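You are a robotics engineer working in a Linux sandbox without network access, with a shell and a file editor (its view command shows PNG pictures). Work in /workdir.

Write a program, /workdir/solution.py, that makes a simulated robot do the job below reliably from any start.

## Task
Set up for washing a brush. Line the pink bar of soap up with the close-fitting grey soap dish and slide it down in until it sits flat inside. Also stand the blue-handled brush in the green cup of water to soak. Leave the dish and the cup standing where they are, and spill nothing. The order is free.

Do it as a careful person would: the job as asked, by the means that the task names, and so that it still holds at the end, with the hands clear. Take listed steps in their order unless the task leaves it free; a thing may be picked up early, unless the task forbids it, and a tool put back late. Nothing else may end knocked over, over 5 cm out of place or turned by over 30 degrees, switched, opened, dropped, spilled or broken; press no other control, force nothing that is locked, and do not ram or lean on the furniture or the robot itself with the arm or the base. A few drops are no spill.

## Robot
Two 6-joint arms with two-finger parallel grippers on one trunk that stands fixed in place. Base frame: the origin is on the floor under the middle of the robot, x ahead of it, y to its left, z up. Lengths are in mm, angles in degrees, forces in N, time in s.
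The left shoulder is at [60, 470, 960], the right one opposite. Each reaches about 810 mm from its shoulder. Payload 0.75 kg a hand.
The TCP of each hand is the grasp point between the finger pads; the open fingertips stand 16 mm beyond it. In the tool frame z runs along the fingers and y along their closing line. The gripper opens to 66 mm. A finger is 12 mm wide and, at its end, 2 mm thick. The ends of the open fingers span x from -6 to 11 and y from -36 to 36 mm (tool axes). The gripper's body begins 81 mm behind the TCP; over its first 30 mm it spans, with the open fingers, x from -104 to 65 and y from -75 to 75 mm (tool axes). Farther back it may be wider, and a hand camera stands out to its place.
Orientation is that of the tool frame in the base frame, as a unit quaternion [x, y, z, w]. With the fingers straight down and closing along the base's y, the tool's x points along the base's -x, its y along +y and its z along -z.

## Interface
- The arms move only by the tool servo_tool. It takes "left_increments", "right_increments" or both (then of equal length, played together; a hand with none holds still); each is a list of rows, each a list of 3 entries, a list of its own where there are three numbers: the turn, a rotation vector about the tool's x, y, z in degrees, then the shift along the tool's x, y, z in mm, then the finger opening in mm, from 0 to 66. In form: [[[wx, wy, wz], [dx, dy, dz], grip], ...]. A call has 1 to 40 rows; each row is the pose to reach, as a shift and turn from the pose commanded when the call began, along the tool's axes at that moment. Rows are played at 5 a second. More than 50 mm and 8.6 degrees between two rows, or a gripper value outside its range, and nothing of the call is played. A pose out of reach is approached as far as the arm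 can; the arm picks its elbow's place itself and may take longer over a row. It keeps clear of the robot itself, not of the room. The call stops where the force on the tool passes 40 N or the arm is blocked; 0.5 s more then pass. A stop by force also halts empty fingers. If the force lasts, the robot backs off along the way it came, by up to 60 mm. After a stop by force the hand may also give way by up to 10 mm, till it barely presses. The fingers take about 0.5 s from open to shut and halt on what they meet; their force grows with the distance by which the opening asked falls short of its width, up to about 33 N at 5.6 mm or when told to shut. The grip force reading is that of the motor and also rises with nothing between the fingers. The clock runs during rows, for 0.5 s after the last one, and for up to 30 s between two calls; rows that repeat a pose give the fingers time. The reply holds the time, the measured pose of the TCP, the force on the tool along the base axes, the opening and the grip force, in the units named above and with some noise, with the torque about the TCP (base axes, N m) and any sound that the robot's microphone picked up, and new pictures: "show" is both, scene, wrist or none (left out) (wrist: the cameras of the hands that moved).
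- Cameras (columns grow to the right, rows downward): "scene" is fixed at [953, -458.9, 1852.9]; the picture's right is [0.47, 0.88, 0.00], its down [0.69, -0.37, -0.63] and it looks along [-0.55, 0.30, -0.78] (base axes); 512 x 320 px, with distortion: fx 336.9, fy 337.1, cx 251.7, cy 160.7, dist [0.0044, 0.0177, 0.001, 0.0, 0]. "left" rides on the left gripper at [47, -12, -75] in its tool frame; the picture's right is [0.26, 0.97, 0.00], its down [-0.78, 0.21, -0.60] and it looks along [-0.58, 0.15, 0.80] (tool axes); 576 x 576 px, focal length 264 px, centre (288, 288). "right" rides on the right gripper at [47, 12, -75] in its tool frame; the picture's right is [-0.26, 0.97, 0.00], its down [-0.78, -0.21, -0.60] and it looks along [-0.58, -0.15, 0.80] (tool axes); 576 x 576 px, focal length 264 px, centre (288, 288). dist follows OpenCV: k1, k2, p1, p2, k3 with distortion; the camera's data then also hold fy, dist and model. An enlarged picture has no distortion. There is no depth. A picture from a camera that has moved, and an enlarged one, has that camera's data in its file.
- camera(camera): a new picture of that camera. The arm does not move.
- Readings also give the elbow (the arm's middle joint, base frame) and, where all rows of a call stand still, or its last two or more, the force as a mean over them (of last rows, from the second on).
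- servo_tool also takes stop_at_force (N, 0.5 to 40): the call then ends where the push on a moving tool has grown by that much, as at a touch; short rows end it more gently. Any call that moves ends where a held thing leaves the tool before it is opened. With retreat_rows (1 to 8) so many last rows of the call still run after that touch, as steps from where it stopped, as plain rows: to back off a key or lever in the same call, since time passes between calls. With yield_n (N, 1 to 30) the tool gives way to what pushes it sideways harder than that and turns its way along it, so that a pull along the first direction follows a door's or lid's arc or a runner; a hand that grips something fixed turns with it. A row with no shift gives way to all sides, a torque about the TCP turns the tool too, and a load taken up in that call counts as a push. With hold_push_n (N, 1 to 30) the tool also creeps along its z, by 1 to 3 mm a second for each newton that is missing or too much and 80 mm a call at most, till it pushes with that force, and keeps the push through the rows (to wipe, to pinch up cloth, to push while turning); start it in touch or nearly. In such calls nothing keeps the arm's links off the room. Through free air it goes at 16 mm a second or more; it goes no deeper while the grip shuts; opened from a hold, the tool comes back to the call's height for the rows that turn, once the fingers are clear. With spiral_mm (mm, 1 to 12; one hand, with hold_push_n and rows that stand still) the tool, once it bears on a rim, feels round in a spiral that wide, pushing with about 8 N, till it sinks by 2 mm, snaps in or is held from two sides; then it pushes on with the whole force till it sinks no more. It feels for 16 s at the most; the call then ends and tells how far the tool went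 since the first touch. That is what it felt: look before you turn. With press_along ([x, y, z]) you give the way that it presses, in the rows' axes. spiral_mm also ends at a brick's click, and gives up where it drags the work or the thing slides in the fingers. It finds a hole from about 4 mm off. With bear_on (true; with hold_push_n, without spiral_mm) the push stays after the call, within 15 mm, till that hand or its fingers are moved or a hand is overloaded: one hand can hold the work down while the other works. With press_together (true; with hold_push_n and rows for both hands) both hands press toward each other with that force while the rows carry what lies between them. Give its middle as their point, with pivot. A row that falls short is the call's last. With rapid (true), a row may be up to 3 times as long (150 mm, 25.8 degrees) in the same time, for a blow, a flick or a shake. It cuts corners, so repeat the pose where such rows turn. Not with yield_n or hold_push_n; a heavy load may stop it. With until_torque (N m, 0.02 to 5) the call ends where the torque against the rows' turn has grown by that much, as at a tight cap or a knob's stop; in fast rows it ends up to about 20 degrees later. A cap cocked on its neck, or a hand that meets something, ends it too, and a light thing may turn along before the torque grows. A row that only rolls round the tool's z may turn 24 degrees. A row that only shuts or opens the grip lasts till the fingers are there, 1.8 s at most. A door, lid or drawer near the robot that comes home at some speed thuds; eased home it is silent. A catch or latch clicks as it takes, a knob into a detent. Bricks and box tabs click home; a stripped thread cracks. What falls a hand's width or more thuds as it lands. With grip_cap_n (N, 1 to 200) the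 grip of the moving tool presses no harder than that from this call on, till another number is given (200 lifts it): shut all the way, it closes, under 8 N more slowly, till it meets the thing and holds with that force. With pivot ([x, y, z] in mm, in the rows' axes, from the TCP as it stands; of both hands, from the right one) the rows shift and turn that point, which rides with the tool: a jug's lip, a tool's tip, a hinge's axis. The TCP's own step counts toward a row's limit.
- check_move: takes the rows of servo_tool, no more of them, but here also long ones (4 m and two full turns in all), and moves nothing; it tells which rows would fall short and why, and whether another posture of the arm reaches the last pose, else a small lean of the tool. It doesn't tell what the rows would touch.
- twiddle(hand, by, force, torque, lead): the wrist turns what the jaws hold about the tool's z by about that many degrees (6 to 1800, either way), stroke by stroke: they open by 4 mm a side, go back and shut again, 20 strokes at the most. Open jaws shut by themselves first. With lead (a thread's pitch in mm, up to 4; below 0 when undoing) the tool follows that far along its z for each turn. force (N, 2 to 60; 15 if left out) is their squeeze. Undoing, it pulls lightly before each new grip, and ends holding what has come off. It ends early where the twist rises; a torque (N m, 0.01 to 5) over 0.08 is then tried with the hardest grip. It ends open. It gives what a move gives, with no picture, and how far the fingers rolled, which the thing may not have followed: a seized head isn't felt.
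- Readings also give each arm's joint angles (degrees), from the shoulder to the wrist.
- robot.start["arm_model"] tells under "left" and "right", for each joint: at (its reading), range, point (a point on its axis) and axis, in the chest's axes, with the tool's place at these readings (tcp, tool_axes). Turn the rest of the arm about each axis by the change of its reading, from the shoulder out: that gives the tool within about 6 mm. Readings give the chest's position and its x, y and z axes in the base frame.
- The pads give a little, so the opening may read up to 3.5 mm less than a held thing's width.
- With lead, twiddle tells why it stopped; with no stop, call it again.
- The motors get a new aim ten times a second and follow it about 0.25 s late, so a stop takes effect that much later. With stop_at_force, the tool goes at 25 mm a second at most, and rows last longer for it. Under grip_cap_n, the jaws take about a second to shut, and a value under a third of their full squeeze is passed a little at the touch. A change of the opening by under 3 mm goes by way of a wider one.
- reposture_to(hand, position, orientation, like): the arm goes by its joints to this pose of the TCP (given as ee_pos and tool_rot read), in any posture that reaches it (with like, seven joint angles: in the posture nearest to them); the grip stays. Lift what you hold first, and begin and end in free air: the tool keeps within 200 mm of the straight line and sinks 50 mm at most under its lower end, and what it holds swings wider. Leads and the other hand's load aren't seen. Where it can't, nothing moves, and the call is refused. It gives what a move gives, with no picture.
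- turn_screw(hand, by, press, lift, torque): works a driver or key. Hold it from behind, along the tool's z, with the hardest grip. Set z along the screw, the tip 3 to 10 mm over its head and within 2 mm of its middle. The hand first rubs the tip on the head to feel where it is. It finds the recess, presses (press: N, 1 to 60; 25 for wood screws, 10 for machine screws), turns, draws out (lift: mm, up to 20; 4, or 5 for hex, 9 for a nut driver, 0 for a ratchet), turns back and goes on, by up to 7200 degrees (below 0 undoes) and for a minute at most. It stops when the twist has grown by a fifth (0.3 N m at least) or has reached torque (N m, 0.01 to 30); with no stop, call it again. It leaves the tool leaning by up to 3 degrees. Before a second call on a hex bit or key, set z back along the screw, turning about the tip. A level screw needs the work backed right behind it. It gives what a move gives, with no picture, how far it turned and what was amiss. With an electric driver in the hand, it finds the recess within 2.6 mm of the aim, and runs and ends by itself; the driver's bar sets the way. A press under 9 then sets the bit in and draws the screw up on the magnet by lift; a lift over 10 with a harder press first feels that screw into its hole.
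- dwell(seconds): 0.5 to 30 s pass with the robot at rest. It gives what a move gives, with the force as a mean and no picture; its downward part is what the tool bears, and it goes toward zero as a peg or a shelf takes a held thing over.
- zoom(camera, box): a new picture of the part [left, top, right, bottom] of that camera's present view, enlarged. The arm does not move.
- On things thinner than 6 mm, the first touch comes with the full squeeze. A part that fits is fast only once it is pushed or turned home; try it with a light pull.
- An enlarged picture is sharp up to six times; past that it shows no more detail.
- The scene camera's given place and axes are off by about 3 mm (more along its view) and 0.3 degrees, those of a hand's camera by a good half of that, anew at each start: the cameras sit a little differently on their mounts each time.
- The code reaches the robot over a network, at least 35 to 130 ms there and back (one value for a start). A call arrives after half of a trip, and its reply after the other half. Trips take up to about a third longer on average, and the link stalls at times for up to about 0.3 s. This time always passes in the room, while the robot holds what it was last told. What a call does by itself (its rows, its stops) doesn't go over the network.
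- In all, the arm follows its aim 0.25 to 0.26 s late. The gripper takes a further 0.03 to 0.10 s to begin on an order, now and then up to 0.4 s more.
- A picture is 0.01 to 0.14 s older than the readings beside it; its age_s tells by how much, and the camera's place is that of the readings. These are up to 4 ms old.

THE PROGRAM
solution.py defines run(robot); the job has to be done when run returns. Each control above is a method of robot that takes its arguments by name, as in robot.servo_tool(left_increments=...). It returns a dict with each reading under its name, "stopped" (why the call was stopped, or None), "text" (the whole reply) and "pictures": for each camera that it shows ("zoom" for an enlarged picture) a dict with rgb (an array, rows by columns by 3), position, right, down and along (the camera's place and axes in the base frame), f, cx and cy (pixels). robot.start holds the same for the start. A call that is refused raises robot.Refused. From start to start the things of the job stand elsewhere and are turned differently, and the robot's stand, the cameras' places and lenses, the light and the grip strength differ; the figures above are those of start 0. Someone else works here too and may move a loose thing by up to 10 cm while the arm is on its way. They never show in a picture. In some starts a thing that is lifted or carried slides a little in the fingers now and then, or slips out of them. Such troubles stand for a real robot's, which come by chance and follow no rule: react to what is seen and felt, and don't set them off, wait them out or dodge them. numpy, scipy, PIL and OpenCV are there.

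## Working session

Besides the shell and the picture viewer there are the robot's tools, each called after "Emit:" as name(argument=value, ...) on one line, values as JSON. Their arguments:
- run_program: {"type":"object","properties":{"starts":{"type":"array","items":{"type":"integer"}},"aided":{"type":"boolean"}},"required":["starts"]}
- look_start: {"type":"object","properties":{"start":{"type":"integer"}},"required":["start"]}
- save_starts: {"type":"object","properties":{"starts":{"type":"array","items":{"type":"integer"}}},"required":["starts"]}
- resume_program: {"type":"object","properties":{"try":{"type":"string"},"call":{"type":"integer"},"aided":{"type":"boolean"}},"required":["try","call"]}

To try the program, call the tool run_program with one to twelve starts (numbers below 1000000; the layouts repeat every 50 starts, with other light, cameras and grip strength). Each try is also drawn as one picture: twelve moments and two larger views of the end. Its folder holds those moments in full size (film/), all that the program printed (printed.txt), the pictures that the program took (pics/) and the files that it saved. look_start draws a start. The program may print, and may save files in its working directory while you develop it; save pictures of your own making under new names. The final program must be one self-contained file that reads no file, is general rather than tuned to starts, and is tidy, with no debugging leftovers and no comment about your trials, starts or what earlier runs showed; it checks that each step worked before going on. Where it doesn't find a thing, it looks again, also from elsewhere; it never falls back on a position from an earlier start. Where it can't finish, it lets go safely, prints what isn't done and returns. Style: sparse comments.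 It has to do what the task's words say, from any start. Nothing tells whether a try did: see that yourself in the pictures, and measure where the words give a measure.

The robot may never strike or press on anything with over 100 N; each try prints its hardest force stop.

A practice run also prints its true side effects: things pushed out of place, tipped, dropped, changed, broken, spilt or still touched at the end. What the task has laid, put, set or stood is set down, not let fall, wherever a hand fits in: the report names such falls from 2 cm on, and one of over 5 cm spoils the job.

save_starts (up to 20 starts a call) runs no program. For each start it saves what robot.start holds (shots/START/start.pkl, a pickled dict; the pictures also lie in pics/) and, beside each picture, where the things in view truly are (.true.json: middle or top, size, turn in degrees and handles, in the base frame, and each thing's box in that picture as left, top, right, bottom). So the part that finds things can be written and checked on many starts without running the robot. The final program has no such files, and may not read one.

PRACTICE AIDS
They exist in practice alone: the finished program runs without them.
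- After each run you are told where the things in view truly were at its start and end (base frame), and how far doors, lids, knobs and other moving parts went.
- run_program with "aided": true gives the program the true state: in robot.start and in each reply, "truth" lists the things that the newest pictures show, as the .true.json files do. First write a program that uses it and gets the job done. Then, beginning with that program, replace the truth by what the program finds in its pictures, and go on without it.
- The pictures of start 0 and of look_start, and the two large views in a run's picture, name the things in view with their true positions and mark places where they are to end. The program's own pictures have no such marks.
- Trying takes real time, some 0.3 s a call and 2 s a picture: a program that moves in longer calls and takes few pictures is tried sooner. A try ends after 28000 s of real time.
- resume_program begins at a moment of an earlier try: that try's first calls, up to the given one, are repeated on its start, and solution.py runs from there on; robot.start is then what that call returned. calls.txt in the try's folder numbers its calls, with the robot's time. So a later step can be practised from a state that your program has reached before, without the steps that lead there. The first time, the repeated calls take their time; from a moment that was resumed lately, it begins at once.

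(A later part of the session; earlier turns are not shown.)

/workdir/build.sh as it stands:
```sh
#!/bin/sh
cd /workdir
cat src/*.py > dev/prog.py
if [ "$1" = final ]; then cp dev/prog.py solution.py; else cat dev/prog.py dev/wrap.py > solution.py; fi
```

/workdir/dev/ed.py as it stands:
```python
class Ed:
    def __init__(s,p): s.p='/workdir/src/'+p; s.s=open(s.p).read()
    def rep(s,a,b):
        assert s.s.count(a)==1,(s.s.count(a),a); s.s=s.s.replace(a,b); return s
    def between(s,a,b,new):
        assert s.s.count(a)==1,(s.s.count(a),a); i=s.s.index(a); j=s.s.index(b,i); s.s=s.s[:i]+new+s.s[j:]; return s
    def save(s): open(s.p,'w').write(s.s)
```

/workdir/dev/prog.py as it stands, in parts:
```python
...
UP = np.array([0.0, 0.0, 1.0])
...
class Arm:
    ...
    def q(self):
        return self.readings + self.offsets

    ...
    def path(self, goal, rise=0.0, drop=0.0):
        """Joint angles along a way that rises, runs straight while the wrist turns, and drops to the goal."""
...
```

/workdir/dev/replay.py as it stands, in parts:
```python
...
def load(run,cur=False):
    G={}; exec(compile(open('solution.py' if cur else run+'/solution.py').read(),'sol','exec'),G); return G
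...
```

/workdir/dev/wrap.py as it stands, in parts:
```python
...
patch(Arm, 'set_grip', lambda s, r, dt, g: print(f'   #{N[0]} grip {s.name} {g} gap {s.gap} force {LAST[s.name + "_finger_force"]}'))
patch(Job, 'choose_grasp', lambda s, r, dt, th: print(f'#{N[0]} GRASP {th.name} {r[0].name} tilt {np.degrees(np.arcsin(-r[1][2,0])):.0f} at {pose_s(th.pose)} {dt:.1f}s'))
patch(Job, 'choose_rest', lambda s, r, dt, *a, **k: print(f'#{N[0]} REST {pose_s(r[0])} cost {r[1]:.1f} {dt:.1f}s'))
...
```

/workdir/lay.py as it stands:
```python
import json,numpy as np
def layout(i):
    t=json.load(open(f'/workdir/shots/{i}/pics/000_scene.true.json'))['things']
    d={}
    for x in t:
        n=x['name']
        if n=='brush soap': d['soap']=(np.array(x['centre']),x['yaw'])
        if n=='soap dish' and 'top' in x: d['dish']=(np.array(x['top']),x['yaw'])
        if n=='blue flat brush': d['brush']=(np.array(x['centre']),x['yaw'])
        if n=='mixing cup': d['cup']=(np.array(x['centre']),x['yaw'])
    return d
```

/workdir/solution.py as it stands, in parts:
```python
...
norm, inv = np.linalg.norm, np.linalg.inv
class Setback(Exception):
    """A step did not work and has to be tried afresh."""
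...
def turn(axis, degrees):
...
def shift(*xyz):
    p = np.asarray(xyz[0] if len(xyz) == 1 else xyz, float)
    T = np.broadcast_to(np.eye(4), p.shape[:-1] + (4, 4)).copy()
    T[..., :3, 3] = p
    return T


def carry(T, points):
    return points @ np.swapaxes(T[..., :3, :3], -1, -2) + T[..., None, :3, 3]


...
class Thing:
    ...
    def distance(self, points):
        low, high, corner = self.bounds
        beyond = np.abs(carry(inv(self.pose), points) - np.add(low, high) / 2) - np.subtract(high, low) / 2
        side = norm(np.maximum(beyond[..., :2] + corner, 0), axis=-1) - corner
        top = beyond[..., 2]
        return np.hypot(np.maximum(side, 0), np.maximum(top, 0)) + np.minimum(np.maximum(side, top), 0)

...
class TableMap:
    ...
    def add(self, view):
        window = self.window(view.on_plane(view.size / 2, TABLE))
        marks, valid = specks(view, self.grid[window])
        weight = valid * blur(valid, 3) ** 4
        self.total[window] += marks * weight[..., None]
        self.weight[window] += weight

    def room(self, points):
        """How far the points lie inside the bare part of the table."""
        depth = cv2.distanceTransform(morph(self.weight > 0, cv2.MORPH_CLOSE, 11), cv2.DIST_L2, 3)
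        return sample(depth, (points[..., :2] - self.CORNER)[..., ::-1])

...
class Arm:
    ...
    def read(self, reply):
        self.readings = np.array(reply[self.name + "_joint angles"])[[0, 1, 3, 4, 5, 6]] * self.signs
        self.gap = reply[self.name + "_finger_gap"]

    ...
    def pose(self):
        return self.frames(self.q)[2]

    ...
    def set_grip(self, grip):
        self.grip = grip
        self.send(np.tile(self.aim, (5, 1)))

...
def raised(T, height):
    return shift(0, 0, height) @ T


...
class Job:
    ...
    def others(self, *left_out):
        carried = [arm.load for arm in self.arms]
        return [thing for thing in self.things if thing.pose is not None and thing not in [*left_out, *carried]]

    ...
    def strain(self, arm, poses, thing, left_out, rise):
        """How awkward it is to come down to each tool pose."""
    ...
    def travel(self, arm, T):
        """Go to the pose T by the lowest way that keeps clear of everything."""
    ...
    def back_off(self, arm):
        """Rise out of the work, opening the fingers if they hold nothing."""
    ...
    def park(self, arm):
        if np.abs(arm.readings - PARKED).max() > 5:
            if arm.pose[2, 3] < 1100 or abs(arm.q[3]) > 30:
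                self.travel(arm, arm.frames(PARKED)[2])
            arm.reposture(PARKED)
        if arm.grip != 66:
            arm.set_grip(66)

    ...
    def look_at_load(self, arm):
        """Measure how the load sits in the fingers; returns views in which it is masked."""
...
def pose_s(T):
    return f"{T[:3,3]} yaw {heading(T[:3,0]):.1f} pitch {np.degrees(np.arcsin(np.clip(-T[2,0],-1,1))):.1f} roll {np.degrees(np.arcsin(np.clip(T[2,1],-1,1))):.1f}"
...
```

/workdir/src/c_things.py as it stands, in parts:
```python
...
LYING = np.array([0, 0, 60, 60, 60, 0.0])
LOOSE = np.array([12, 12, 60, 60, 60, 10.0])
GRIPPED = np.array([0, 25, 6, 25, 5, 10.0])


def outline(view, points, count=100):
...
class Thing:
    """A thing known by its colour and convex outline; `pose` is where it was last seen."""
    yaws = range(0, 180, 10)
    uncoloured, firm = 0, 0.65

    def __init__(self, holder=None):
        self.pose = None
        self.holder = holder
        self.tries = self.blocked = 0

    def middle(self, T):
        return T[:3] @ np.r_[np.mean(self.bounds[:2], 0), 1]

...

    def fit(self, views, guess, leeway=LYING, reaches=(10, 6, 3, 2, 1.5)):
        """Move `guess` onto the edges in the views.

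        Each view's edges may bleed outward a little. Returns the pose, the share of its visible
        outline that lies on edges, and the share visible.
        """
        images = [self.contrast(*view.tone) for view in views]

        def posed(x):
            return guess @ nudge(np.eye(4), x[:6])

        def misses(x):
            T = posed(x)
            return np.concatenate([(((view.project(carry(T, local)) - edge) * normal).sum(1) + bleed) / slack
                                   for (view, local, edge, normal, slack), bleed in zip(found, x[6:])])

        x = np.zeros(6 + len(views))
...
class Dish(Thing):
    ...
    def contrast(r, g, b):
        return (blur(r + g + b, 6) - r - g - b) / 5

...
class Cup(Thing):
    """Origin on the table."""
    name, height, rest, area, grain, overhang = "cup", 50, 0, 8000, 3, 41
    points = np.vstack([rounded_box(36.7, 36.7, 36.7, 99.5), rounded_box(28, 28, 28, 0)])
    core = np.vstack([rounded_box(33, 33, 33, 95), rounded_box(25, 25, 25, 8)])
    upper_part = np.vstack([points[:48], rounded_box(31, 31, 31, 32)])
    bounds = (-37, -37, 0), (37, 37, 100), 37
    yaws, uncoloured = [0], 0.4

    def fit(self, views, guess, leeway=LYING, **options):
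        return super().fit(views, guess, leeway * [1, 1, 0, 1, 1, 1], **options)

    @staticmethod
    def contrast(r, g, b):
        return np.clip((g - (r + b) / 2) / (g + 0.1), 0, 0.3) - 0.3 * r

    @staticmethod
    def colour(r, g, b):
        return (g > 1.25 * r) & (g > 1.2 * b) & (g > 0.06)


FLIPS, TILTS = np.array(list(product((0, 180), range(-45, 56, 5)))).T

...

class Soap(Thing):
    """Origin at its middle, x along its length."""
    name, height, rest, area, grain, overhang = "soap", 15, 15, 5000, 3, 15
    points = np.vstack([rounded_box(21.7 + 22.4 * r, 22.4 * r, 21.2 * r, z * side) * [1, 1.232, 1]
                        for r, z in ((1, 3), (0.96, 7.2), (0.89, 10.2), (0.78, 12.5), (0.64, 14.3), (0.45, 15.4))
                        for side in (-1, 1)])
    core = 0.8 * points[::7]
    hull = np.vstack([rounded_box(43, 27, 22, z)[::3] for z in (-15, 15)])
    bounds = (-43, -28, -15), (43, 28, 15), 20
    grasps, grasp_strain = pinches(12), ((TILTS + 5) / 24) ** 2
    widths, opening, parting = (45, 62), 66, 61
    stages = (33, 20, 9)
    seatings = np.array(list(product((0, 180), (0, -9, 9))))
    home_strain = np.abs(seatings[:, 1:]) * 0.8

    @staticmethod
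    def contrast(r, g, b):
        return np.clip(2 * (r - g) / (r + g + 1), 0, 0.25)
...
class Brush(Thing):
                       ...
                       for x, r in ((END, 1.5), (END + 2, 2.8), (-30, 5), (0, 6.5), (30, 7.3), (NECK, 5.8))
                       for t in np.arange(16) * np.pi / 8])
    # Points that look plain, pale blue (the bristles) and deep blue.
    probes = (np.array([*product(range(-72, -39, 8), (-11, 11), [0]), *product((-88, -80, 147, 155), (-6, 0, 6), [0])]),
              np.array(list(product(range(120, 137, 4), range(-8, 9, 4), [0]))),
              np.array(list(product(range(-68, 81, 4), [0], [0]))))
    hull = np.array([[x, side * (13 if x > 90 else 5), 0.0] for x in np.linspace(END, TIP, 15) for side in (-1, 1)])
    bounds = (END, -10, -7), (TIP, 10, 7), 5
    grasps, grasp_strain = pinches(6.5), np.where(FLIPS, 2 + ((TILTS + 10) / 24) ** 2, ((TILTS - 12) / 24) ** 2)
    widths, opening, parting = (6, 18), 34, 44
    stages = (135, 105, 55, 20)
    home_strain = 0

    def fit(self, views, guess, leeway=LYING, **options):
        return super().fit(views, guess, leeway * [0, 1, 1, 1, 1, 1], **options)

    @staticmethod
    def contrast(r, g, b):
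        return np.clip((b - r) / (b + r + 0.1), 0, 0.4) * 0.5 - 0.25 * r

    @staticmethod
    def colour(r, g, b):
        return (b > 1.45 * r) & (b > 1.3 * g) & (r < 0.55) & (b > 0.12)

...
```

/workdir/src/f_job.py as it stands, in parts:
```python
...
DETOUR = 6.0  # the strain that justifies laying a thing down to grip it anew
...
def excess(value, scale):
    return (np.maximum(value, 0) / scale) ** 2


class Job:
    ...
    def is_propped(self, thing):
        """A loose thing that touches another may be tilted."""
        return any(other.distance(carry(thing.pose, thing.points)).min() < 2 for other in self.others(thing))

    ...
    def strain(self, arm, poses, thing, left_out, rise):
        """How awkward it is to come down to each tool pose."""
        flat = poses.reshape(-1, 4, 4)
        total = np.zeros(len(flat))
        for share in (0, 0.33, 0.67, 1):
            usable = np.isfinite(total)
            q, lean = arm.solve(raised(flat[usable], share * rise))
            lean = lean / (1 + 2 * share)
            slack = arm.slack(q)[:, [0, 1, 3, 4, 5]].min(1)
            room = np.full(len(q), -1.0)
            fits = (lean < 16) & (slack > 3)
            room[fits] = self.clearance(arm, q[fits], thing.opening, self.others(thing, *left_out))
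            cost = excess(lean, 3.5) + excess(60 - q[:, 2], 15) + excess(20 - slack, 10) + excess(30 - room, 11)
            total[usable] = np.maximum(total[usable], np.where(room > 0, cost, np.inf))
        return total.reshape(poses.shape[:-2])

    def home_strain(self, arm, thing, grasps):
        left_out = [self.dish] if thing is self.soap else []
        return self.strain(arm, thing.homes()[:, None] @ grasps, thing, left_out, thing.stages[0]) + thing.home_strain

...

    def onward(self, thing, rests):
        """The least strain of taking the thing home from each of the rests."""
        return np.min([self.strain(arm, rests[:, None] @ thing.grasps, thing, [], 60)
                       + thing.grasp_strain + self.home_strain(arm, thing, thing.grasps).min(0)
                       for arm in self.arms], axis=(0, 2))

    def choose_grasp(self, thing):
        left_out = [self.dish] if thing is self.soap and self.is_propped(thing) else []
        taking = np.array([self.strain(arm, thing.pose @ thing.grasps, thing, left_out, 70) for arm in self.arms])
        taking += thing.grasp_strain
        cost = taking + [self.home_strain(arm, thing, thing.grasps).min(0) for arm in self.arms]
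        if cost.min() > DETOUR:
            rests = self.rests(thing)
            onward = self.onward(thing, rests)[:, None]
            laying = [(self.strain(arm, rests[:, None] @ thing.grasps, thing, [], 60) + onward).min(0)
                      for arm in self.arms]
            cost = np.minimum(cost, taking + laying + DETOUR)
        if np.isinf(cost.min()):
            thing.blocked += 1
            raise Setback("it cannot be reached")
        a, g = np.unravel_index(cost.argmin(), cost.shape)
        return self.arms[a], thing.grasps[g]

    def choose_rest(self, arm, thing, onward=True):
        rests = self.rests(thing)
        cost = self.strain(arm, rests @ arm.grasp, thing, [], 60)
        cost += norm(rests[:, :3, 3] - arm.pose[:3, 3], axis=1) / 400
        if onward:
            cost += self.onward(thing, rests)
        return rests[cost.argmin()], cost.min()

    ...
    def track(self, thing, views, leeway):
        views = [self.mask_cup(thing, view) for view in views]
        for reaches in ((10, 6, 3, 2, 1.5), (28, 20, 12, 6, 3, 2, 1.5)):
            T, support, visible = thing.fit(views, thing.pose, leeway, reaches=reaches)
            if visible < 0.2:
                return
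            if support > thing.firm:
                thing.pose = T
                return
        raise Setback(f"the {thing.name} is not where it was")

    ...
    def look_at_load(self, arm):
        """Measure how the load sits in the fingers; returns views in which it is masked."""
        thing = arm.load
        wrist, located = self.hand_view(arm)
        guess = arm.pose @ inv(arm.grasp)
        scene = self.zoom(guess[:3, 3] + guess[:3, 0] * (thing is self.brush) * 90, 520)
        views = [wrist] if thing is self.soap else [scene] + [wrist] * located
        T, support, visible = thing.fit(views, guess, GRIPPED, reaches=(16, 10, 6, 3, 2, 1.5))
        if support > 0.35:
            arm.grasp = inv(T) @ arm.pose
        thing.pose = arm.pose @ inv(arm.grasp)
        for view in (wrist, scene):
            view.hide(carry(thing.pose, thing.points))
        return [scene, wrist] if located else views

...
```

View /workdir/v.png

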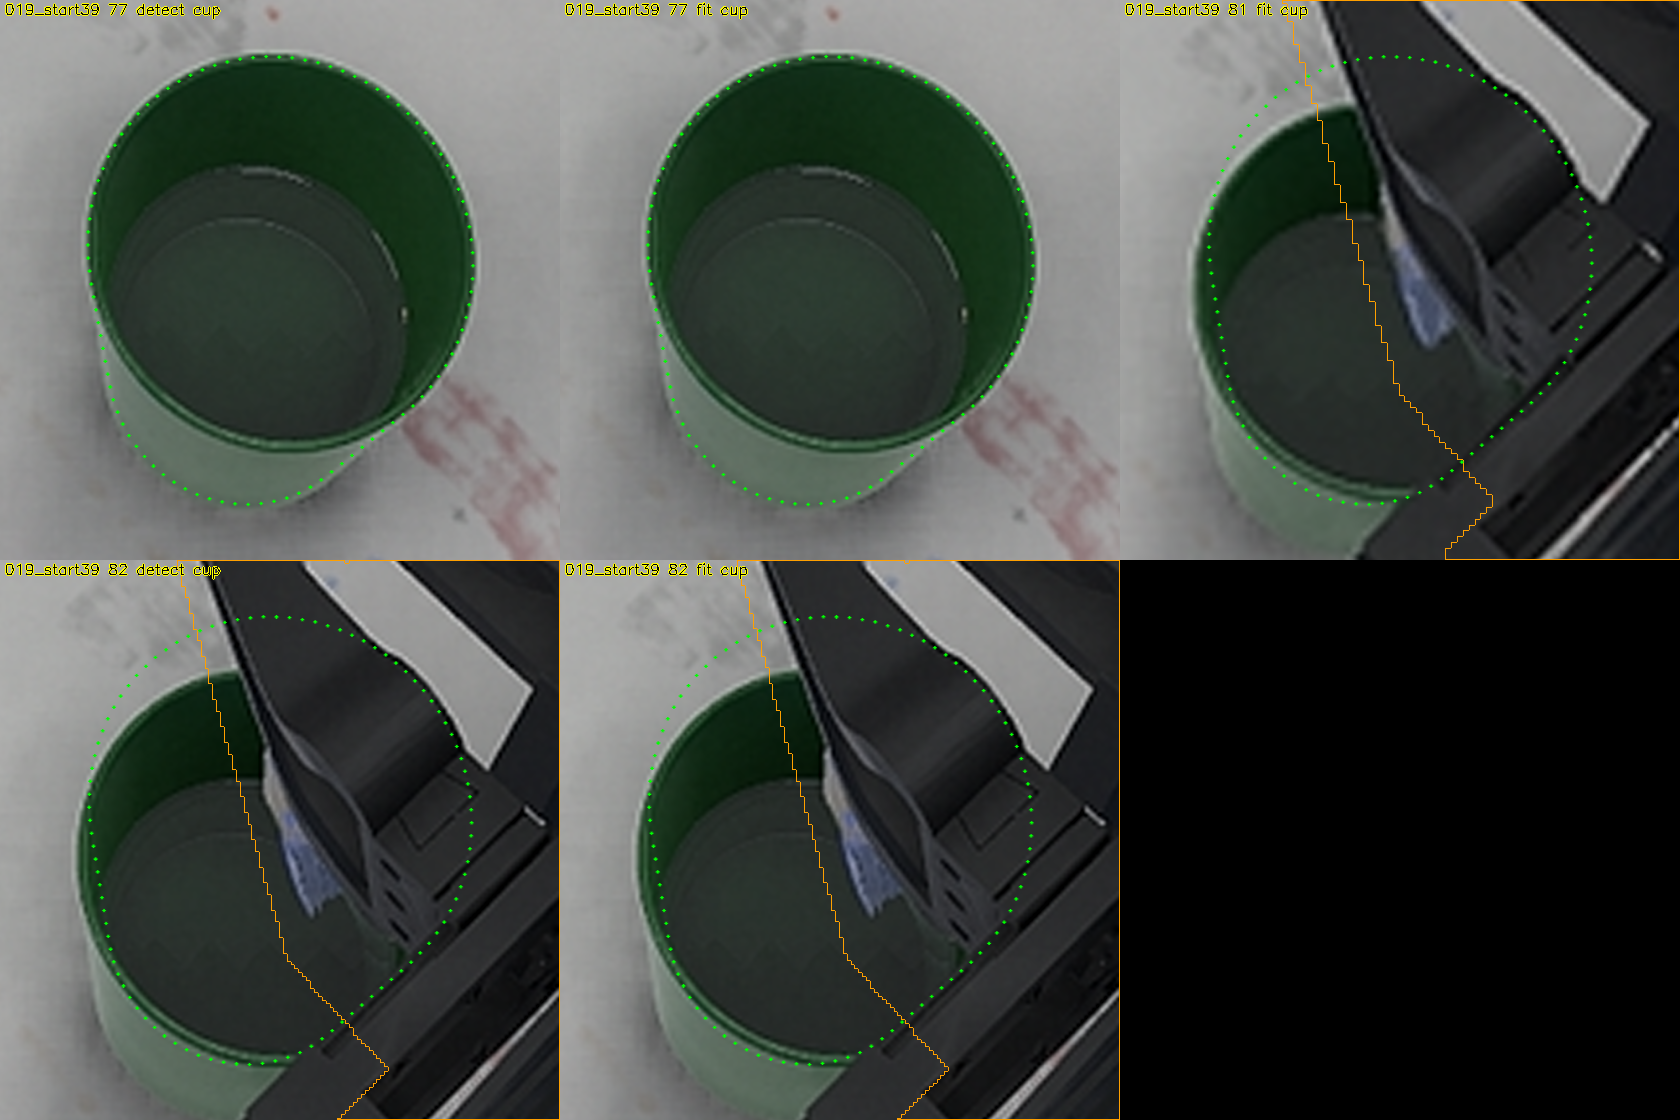

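```bash
cd /workdir && for d in runs/01[6-9]_*; do if grep -q "left the tool\|slipped" $d/dev.txt; then echo "== $d"; awk '/PICKED|STOPPED|slipped|GRASP|RELEASED/{print substr($0,1,95)}' $d/dev.txt | grep -B2 -A2 "STOPPED.*left the tool" | grep -v slipped | sed 's/pitch.*//; s/(.*//' | tr '\n' '|'; grep -m1 "detect dish" $d/dev.txt | cut -c1-60; fi; done
```

```text
== runs/016_start29
#83 RELEASED|#94 GRASP brush left tilt -5 at [398.8  -5.3 866.5] yaw 70.0 |   STOPPED 108 stopped in row 10 |#117 GRASP brush left tilt -10 at [397.7 -11.4 866.5] yaw 70.7 |   #12 detect dish [(0.23, [696.0, -490.0], 87), (0.25, [708
== runs/017_start17
#18 GRASP soap right tilt 5 at [ 461.0 -348.4  875.0] yaw 112.4 |   STOPPED 31 stopped in row 9 |#40 GRASP soap right tilt 5 at [ 459.3 -349.4  875.0] yaw 112.6 |   #13 detect dish [(1.0, [516.0, -172.0], 20), (0.33, [675.
== runs/017_start33
#16 GRASP soap right tilt -35 at [ 588.4 -220.8  875.0] yaw 72.0 |#33 GRASP soap right tilt -35 at [ 542.8 -183.6  875.0] yaw 81.6 |   STOPPED 45 stopped in row 9 |#54 GRASP soap right tilt -35 at [ 538.8 -182.1  875.0] yaw 82.0 |   STOPPED 65 stopped in row 10 |#74 GRASP soap right tilt -35 at [ 534.3 -184.5  875.0] yaw 82.3 |   #11 detect dish [(0.52, [408.0, 195.0], 93)]
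== runs/017_start37
#17 GRASP soap right tilt -35 at [ 542.1 -374.9  875.0] yaw 16.0 |   STOPPED 29 stopped in row 9 |#39 GRASP soap right tilt -35 at [ 541.3 -373.3  875.0] yaw 16.6 |   #12 detect dish [(0.46, [544.0, -346.0], 103)]
== runs/017_start54
   #10 detect dish [(0.31, [766.0, -524.0], 3)]
== runs/018_start3
#15 GRASP soap right tilt -30 at [ 435.6 -228.9  875.0] yaw 5.1 |   STOPPED 28 stopped in row 9 |#38 GRASP soap right tilt -30 at [ 434.5 -228.5  875.0] yaw 6.3 |   #10 detect dish [(0.42, [436.0, -223.0], 4)]
== runs/018_start5
#15 GRASP soap right tilt 15 at [ 420.0 -212.0  875.0] yaw 1.5 |#26 PICKED soap gap 53.5|   STOPPED 30 stopped in row 11 |#42 GRASP soap right tilt 15 at [ 442.4 -125.6  875.0] yaw 17.9 |   #10 detect dish [(1.0, [455.0, -34.0], 56)]
== runs/018_start9
#43 RELEASED|#53 GRASP brush left tilt -20 at [484.4 -21.8 866.5] yaw 161.8 |   STOPPED 69 stopped in row 10 |#78 GRASP brush left tilt 25 at [489.0 -24.2 866.5] yaw 160.3 |   #9 detect dish [(1.0, [425.0, -149.0], 11), (0.08, [443.0
== runs/019_start26
#18 GRASP soap right tilt 10 at [ 523.6 -283.0  875.0] yaw 37.0 |#31 PICKED soap gap 53.8|   STOPPED 35 stopped in row 12 |#45 GRASP soap right tilt 10 at [ 480.0 -169.2  875.0] yaw 27.0 |   #13 detect dish [(0.31, [731.0, -466.0], -3)]
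== runs/019_start40
#17 GRASP soap right tilt -30 at [ 489.8 -215.5  875.0] yaw 156.6 |#35 GRASP soap right tilt -30 at [ 516.9 -303.7  875.0] yaw 146.0 |   STOPPED 47 stopped in row 9 |#57 GRASP soap right tilt -30 at [ 514.5 -304.8  875.0] yaw 147.0 |   STOPPED 70 stopped in row 9 |#80 GRASP soap right tilt -30 at [ 513.6 -305.0  875.0] yaw 146.4 |   #12 detect dish [(0.31, [766.0, -518.0], 87)]
```

```bash
cd /workdir && cat dev/replay.py dev/t4.py
```

```text
"""python dev/replay.py RUN [name filter] [first call] [last call] [--cur]: replays a run, draws fits."""
import sys,pickle,cv2,numpy as np,io,contextlib
def unpack(r):
    r=dict(r); r['pictures']={k:dict(p,rgb=cv2.imdecode(p['rgb'],1)) for k,p in r['pictures'].items()}; return r
class End(BaseException): pass
class Fake:
    replay=1
    class Refused(Exception): pass
    def __init__(s,run,last=9999):
        s.log=pickle.load(open(run+'/log.pkl','rb')); s.start=unpack(s.log[0][2]); s.i=0; s.last=last
    def __getattr__(s,name):
        def f(**k):
            s.i+=1
            if s.i>=len(s.log) or s.i>s.last: raise End
            n,kk,r=s.log[s.i]
            if n!=name: print('DIVERGED',s.i,n,name); raise End
            if isinstance(r,str): raise s.Refused(r)
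            return unpack(r)
        return f
def load(run,cur=False):
    G={}; exec(compile(open('solution.py' if cur else run+'/solution.py').read(),'sol','exec'),G); return G
def tile(G,th,v,Ts,label,size=430):
    P=[G['carry'](T,th.points) for T in Ts]
    im=v.rgb.astype(np.uint8).copy()
    if P:
        uv=v.project(np.vstack(P)); lo=np.clip(uv.min(0),0,v.size); hi=np.clip(uv.max(0),0,v.size)
    else: lo,hi=np.zeros(2),v.size
    c=(lo+hi)/2; h=max((hi-lo).max()/2*1.25,40); s=size/(2*h)
    M=np.array([[s,0,size/2-s*c[0]],[0,s,size/2-s*c[1]]]); im=cv2.warpAffine(im,M,(size,size),flags=cv2.INTER_CUBIC)
    hid=cv2.warpAffine(v.hidden,M,(size,size),flags=cv2.INTER_NEAREST)
    cv2.drawContours(im,cv2.findContours(hid,cv2.RETR_LIST,cv2.CHAIN_APPROX_NONE)[0],-1,(255,160,0),1)
    for p in P:
        w,_=G['outline'](v,p)
        for u in v.project(w@p)@M[:,:2].T+M[:,2]:
            if abs(u).max()<2000: cv2.circle(im,tuple((u*16).round().astype(int).tolist()),18,(0,255,0),-1,cv2.LINE_AA,4)
    cv2.putText(im,label,(4,14),0,0.5,(255,255,0),2); cv2.putText(im,label,(4,14),0,0.5,(0,0,0),1)
    return im
def montage(ims,name='v.png',cols=4):
    ims=list(ims)
    while len(ims)%cols: ims.append(0*ims[0])
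    cv2.imwrite(name,np.vstack([np.hstack(ims[i:i+cols]) for i in range(0,len(ims),cols)])[...,::-1])
if __name__=='__main__':
    cur='--cur' in sys.argv; a=[x for x in sys.argv[1:] if x!='--cur']
    run=a[0]; filt=a[1] if len(a)>1 else ''; first=int(a[2]) if len(a)>2 else 0; last=int(a[3]) if len(a)>3 else 9999
    G=load(run,cur); ims=[]; seen=set()
    def hook(kind,th,views,Ts):
        n=G['N'][0]
        if n>=first and all(f in kind+th.name for f in filt.split(',')):
            for v in views:
                if (n,id(v),th.name,kind) not in seen: seen.add((n,id(v),th.name,kind)); ims.append(tile(G,th,v,Ts,f'{n} {kind} {th.name}'))
    G['HOOK'].append(hook); out=io.StringIO()
    with contextlib.redirect_stdout(out):
        try: G['run'](Fake(run,last))
        except End: pass
    open('replay.txt','w').write(out.getvalue()); print(len(ims),'tiles')
    if ims: montage(ims[:16])
import sys,pickle,time; sys.path.insert(0,'dev'); sys.path.insert(0,'.')
from prog import *
from lay import layout
np.set_printoptions(precision=0,suppress=True,linewidth=200,floatmode='fixed')
class R: pass
for i in map(int,sys.argv[1:]) if sys.argv[1:] else range(50):
    r=R(); r.start=pickle.load(open(f'shots/{i}/start.pkl','rb')); J=Job(r); L=layout(i)
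    J.map.weight[(J.map.grid[...,0]>np.min([L[k][0][0] for k in L])-60)&(J.map.grid[...,0]<640)]=1
    for th in J.things:
        p,y=L[th.name]; th.pose=shift(p[0],p[1],TABLE+th.rest)@turn('z',y)@shift(-20*(th.name=='brush'),0,0)
    out=f'{i:2d}'
    for th in (J.soap,J.brush):
        t0=time.time()
        try: arm,g=J.choose_grasp(th)
        except Setback as e: out+=f' | {th.name} {e}'; continue
        c=J.home_strain(arm,th,g[None])[:,0]; q,lean=arm.solve(th.pose@g); q2,l2=arm.solve(th.homes()[c.argmin()]@g)
        out+=f' | {th.name} {arm.name[0]} {"F" if g[1,1]<0 else " "} tilt {np.degrees(np.arcsin(-g[2,0])):3.0f} pick {J.strain(arm,(th.pose@g)[None],th,[],70)[0]:4.1f} lean {lean:2.0f} home {c.min():4.1f} lean {l2:2.0f} {q2[2:]} {time.time()-t0:.1f}s'
        if th is J.soap: th.pose=th.homes()[0]
    print(out)
```

```bash
cd /workdir && cat > dev/drop.py <<'E'

# ================= DEV ONLY: lets go on the way, to practise recovery
DROP = DROPLIST
_place = Job.place; DONE = set()
def place(s, arm):
    th = arm.load
    if th.name in DONE or th.name not in DROP: return _place(s, arm)
    DONE.add(th.name)
    rng = np.random.default_rng(int(abs(sum(s.robot.start['left_ee_pos']) * 1000 + sum(s.robot.start['right_ee_pos']) * 77)))
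    s.look_at_load(arm)
    if th is s.soap:
        for _ in range(200):
            a, r = rng.uniform(0, 2 * np.pi), rng.uniform(RMIN, RMAX)
            T = th.holder.pose @ shift(r * np.cos(a) * 1.2, r * np.sin(a), 55) @ turn('z', rng.choice([0, 180]) + rng.normal(0, YAW))
            if T[0, 3] > s.dish.pose[0, 3] - 60 and s.strain(arm, (T @ arm.grasp)[None], th, [s.dish], 20)[0] < 8 and T[1, 3] < s.dish.pose[1, 3] + 25: break
        else: return _place(s, arm)
        s.travel(arm, T @ arm.grasp)
    else:
        for _ in range(400):
            a, r = rng.uniform(0, 2 * np.pi), rng.uniform(42, 70)
            T = th.holder.pose @ shift(r * np.cos(a), r * np.sin(a), 12) @ turn('z', np.degrees(a) + rng.choice([90, -90]) + rng.normal(0, 15)) @ shift(rng.uniform(-40, 40), 0, 0)
            pts = carry(T, th.hull)
            if s.map.room(pts).min() > -10 and pts[:, 0].min() > 330 and min(o.distance(pts).min() for o in s.others(th)) > -6 and s.strain(arm, (raised(T, 100) @ arm.grasp)[None], th, [], 20)[0] < 8: break
        else: return _place(s, arm)
        s.travel(arm, raised(T, 100) @ arm.grasp)
    print(f'DROP {th.name}', pose_s(inv(th.holder.pose) @ T)[:40])
    arm.load = None; arm.set_grip(66); s.back_off(arm); s.park(arm)
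    s.robot.camera(camera='scene')
    tr = {t['name']: t for t in LAST.get('truth', [])} if isinstance(LAST.get('truth'), list) else {}
    print('   TRUTH', LAST.get('truth'))
    raise Setback('dropped on purpose')
Job.place = place
if 'brush' not in DROP:
    _survey = Job.survey
    Job.survey = lambda s: [t for t in _survey(s) if t is s.soap]
if 'soap' not in DROP:
    _survey = Job.survey
    Job.survey = lambda s: [t for t in _survey(s) if t is s.brush]
E
cat > dev/mkdrop.sh <<'E'
#!/bin/sh
# mkdrop.sh "['soap']" RMIN RMAX YAW
cd /workdir; ./build.sh; sed "s/DROPLIST/$1/; s/RMIN/$2/; s/RMAX/$3/; s/YAW/$4/" dev/drop.py >> solution.py
E
chmod +x dev/mkdrop.sh; python - <<'E'
import json;print(json.load(open('/workdir/shots/0/pics/000_scene.true.json')) if 0 else '')
E
ls shots/0 shots/0/pics; head -c 700 shots/0/pics/*scene.true.json; python dev/t4.py > dev/t4_before.txt; tail -3 dev/t4_before.txt
```

```text
shots/0:
pics
start.pkl

shots/0/pics:
000_left.json
000_left.png
000_left.true.json
000_right.json
000_right.png
000_right.true.json
000_scene.json
000_scene.png
000_scene.true.json
{"time_s": 0.0, "things": [{"name": "brush soap", "centre": [555.0, -266.0, 875.0], "size": [87.0, 57.0, 30.0], "yaw": -43.0, "tilt": 0, "foot_top_z": [860.0, 890.0], "box": [234, 236, 256, 265]}, {"name": "soap dish", "top": [416.0, -173.0, 870.0], "size": [91.0, 56.0], "yaw": 48.0}, {"name": "blue flat brush", "centre": [566.0, 24.0, 866.0], "size": [188.0, 26.0, 12.0], "yaw": -124.0, "tilt": 1, "foot_top_z": [858.0, 874.0], "box": [295, 209, 352, 218]}, {"name": "mixing cup", "centre": [578.0, 333.0, 910.0], "size": [74.0, 72.0, 100.0], "yaw": -23.0, "tilt": 0, "foot_top_z": [860.0, 960.0], "box": [387, 158, 417, 190]}, {"name": "blue flat brush bristles", "centre": [507.0, -63.0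, 864.0],47 | soap r F tilt -10 pick  0.0 lean  0 home  0.1 lean  0 [ 59.   9.  74. 122.] 0.0s | brush l   tilt  10 pick  0.0 lean  0 home  0.0 lean  0 [ 84. -69.  60. -81.] 0.1s
48 | soap r F tilt -30 pick 17.4 lean 14 home  2.8 lean  4 [  45.  -23.   57. -130.] 1.7s | brush l F tilt  30 pick  2.6 lean  4 home  5.4 lean  0 [  77. -101.   95.  124.] 1.1s
49 | soap r F tilt  15 pick  0.0 lean  0 home  0.3 lean  0 [56.  1. 65. -2.] 0.0s | brush l F tilt  10 pick  0.3 lean  0 home  0.5 lean  0 [ 117.   88.   81. -132.] 0.1s
```

```bash
cd /workdir && ls dev/drop.py dev/mkdrop.sh dev/t4_before.txt && wc -l dev/t4_before.txt && diff -r src dev/src_v3; ls runs | tail -3
```

```text
dev/drop.py
dev/mkdrop.sh
dev/t4_before.txt
50 dev/t4_before.txt
diff -r src/c_things.py dev/src_v3/c_things.py
52c52
<         self.tries = self.blocked = 0
---
>         self.tries = 0
diff -r src/f_job.py dev/src_v3/f_job.py
193d192
<             thing.blocked += 1
399c398
<             thing = min(left, key=lambda thing: (thing.tries // 8, thing.blocked), default=None)
---
>             thing = min(left, key=lambda thing: thing.tries // 8, default=None)
019_start38
019_start39
019_start40
```

```bash
cd /workdir && python - <<'E'
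import sys
sys.path.insert(0,'dev')
from ed import Ed
e=Ed('c_things.py')
e.rep("    uncoloured, firm = 0, 0.65\n","    uncoloured, firm, freedom = 0, 0.65, 1\n")
e.rep('''    def fit(self, views, guess, leeway=LYING, reaches=(10, 6, 3, 2, 1.5)):
        """Move `guess` onto the edges in the views.

        Each view's edges may bleed outward a little. Returns the pose, the share of its visible
        outline that lies on edges, and the share visible.
        """
        images = [self.contrast(*view.tone) for view in views]

''','''    def fit(self, views, guess, leeway=LYING, reach=10):
        """Move `guess` onto edges within `reach`.

        Returns the pose, the share of its visible outline that lies on edges, and the share visible.
        """
        images = [self.contrast(*view.tone) for view in views]
        fits = [self.refine(views, images, guess, leeway * self.freedom, REACHES[REACHES <= most]) for most in (reach, 3)]
        return max(fits, key=lambda fit: fit[1] * fit[2])

    def refine(self, views, images, guess, leeway, reaches):
        """The parameters are a change of pose and, for each view, how far its edges bleed outward."""
''')
e.rep("GRIPPED = np.array([0, 25, 6, 25, 5, 10.0])\n","GRIPPED = np.array([0, 25, 6, 25, 5, 10.0])\nREACHES = np.array([28, 16, 10, 6, 3, 2, 1.5])\n")
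e.rep('''    yaws, uncoloured = [0], 0.4

    def fit(self, views, guess, leeway=LYING, **options):
        return super().fit(views, guess, leeway * [1, 1, 0, 1, 1, 1], **options)
''','''    yaws, uncoloured, freedom = [0], 0.4, (1, 1, 0, 1, 1, 1)
''')
e.rep('''    home_strain = 0

    def fit(self, views, guess, leeway=LYING, **options):
        return super().fit(views, guess, leeway * [0, 1, 1, 1, 1, 1], **options)
''','''    home_strain, freedom = 0, (0, 1, 1, 1, 1, 1)
''')
e.between("FLIPS, TILTS = ","class Soap",'''SPOTS, FLIPS, TILTS = np.array(list(product(range(3), (0, 180), range(-45, 56, 5)))).T


def pinches(spots, dip):
    """Tool poses that close across a thing's y at the spots on its x, with the fingertips `dip` below it."""
    tips = shift(np.outer(5.2 * np.abs(np.sin(np.radians(TILTS))) - dip, UP))
    return (shift(np.outer(np.take(spots, SPOTS), [1, 0, 0])) @ turn("z", FLIPS) @ tips @ turn("y", 180 - TILTS)
            @ shift(-3, 0, -16))


''')
e.rep("grasps, grasp_strain = pinches(12), ((TILTS + 5) / 24) ** 2","grasps, grasp_strain = pinches((0, -17, 17), 12), ((TILTS + 5) / 24) ** 2 + 6 * (SPOTS > 0)")
e.rep("    grasps, grasp_strain = pinches(6.5), np.where(FLIPS, 2 + ((TILTS + 10) / 24) ** 2, ((TILTS - 12) / 24) ** 2)\n",
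"    grasps = pinches((0, -42, 65), 6.5)\n    grasp_strain = np.where(FLIPS, 2 + ((TILTS + 10) / 24) ** 2, ((TILTS - 12) / 24) ** 2) + 12 * (SPOTS > 0)\n")
e.save()
e=Ed('f_job.py')
e.rep('''        for reaches in ((10, 6, 3, 2, 1.5), (28, 20, 12, 6, 3, 2, 1.5)):
            T, support, visible = thing.fit(views, thing.pose, leeway, reaches=reaches)
''','''        for reach in (10, 28):
            T, support, visible = thing.fit(views, thing.pose, leeway, reach)
''')
e.rep("GRIPPED, reaches=(16, 10, 6, 3, 2, 1.5))","GRIPPED, 16)")
e.rep('''            cost = excess(lean, 3.5) + excess(60 - q[:, 2], 15) + excess(20 - slack, 10) + excess(30 - room, 11)
''','''            cost = (excess(lean, 3.5) + excess(60 - q[:, 2], 15) + excess(20 - slack, 10)
                    + excess(30 - room, 11) + excess(8 - room, 1.5))
''')
e.between("    def onward(self","    def choose_rest",'''    def onward(self, thing, rests):
        """The least strain of taking the thing home from each of the rests."""
        grasps, own_strain = thing.grasps[SPOTS == 0], thing.grasp_strain[SPOTS == 0]
        return np.min([self.strain(arm, rests[:, None] @ grasps, thing, [], 60)
                       + own_strain + self.home_strain(arm, thing, grasps).min(0) for arm in self.arms], axis=(0, 2))

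    def choose_grasp(self, thing):
        poses = thing.pose @ thing.grasps
        taking = np.array([self.strain(arm, poses, thing, [], 70) for arm in self.arms])
        if thing is self.soap and self.is_propped(thing):
            taking = np.minimum(taking, [self.strain(arm, poses, thing, [self.dish], 70) + 40 for arm in self.arms])
        taking += thing.grasp_strain
        cost = taking + [self.home_strain(arm, thing, thing.grasps).min(0) for arm in self.arms]
        if (cost.min() - taking.min()) > DETOUR:
            rests = self.rests(thing)
            onward = self.onward(thing, rests)[:, None] + DETOUR
            for arm, direct, first in zip(self.arms, cost, taking):
                usable = np.isfinite(first)
                laying = self.strain(arm, rests[:, None] @ thing.grasps[usable], thing, [], 60)
                direct[usable] = np.minimum(direct[usable], first[usable] + (laying + onward).min(0))
        if np.isinf(cost.min()):
            thing.blocked += 1
            raise Setback("it cannot be reached")
        a, g = np.unravel_index(cost.argmin(), cost.shape)
        return self.arms[a], thing.grasps[g]

''')
e.rep("if (cost.min() - taking.min()) > DETOUR:","if cost.min() > taking.min() + DETOUR:")
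e.save()
E
./build.sh && sed -i 's/tilt {np.degrees(np.arcsin(-g\[2,0\])):3.0f}/tilt {np.degrees(np.arcsin(-g[2,0])):3.0f} x {(g@[3,0,16,1])[0]:3.0f}/' dev/t4.py && sed -i 's/tilt {np.degrees(np.arcsin(-r\[1\]\[2,0\])):.0f} at/tilt {np.degrees(np.arcsin(-r[1][2,0])):.0f} x {(r[1] @ [3,0,16,1])[0]:.0f} at/' dev/wrap.py && python dev/t4.py > dev/t4_after.txt; sed 's/ x  *-*0 / /g; s/ [0-9.]*s / /g; s/ [0-9.]*s$//' dev/t4_after.txt > /tmp/a; sed 's/ [0-9.]*s / /g; s/ [0-9.]*s$//' dev/t4_before.txt > /tmp/b; diff /tmp/b /tmp/a | cut -c1-220; grep -o "[0-9.]*s" dev/t4_after.txt | sort -n | tail -3
```

```text
5c5
<  4 | soap r F tilt -35 pick  0.0 lean  0 home  2.9 lean  4 [  45.  -32.   58. -117.] | brush l   tilt  -5 pick  7.2 lean  0 home  0.0 lean  0 [88. 86. 70. 64.]
---
>  4 | soap r F tilt -35 pick  0.0 lean  0 home  2.9 lean  4 [  45.  -32.   58. -117.] | brush l   tilt -35 pick  1.6 lean  0 home  inf lean  0 [ 90. 113.  90.  44.]
9c9
<  8 | soap r   tilt -35 pick  0.0 lean  0 home  2.3 lean  3 [ 45.  23.  50. 138.] | brush l   tilt  -5 pick  6.9 lean  0 home  0.0 lean  0 [ 85. -73.  94. -61.]
---
>  8 | soap r   tilt -35 pick  0.0 lean  0 home  2.3 lean  3 [ 45.  23.  50. 138.] | brush l   tilt -35 pick  5.3 lean  0 home  inf lean  0 [ 58.  91. 130.  69.]
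49c49
< 48 | soap r F tilt -30 pick 17.4 lean 14 home  2.8 lean  4 [  45.  -23.   57. -130.] | brush l F tilt  30 pick  2.6 lean  4 home  5.4 lean  0 [  77. -101.   95.  124.]
---
> 48 | soap r F tilt -30 pick 17.4 lean 14 home  2.8 lean  4 [  45.  -23.   57. -130.] | brush l F tilt  25 pick  5.6 lean  7 home  3.3 lean  0 [  85.  101.   86. -127.]
15.6s
16.2s
17.6s
```

```bash
cd /workdir && python - <<'E'
import sys
sys.path.insert(0,'dev')
from ed import Ed
e=Ed('f_job.py')
e.rep("usable = np.isfinite(first)","usable = first < taking.min() + DETOUR")
e.save()
E
./build.sh; python dev/t4.py 4 8 11 36 48 | cut -c1-230; dev/mkdrop.sh "['soap']" 25 85 40; python -c "import ast;ast.parse(open('solution.py').read())"
```

```text
 4 | soap r F tilt -35 x   0 pick  0.0 lean  0 home  2.9 lean  4 [  45.  -32.   58. -117.] 0.1s | brush l   tilt -35 x   0 pick  1.6 lean  0 home  inf lean  0 [ 90. 113.  90.  44.] 1.3s
 8 | soap r   tilt -35 x   0 pick  0.0 lean  0 home  2.3 lean  3 [ 45.  23.  50. 138.] 0.1s | brush l   tilt -35 x   0 pick  5.3 lean  0 home  inf lean  0 [ 58.  91. 130.  69.] 2.4s
11 | soap it cannot be reached | brush l   tilt -15 x   0 pick  3.9 lean  6 home  0.7 lean  0 [  89. -127.   44.  -42.] 0.3s
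36 | soap r   tilt -10 x   0 pick  0.0 lean  0 home 25.6 lean 15 [ 44.   4.  57. 122.] 7.6s | brush l   tilt  10 x   0 pick  0.0 lean  0 home  0.0 lean  0 [ 86. -63.  81. -70.] 0.2s
48 | soap r F tilt -30 x   0 pick 17.4 lean 14 home  2.8 lean  4 [  45.  -23.   57. -130.] 0.1s | brush l F tilt  25 x   0 pick  5.6 lean  7 home  3.3 lean  0 [  85.  101.   86. -127.] 0.3s
```

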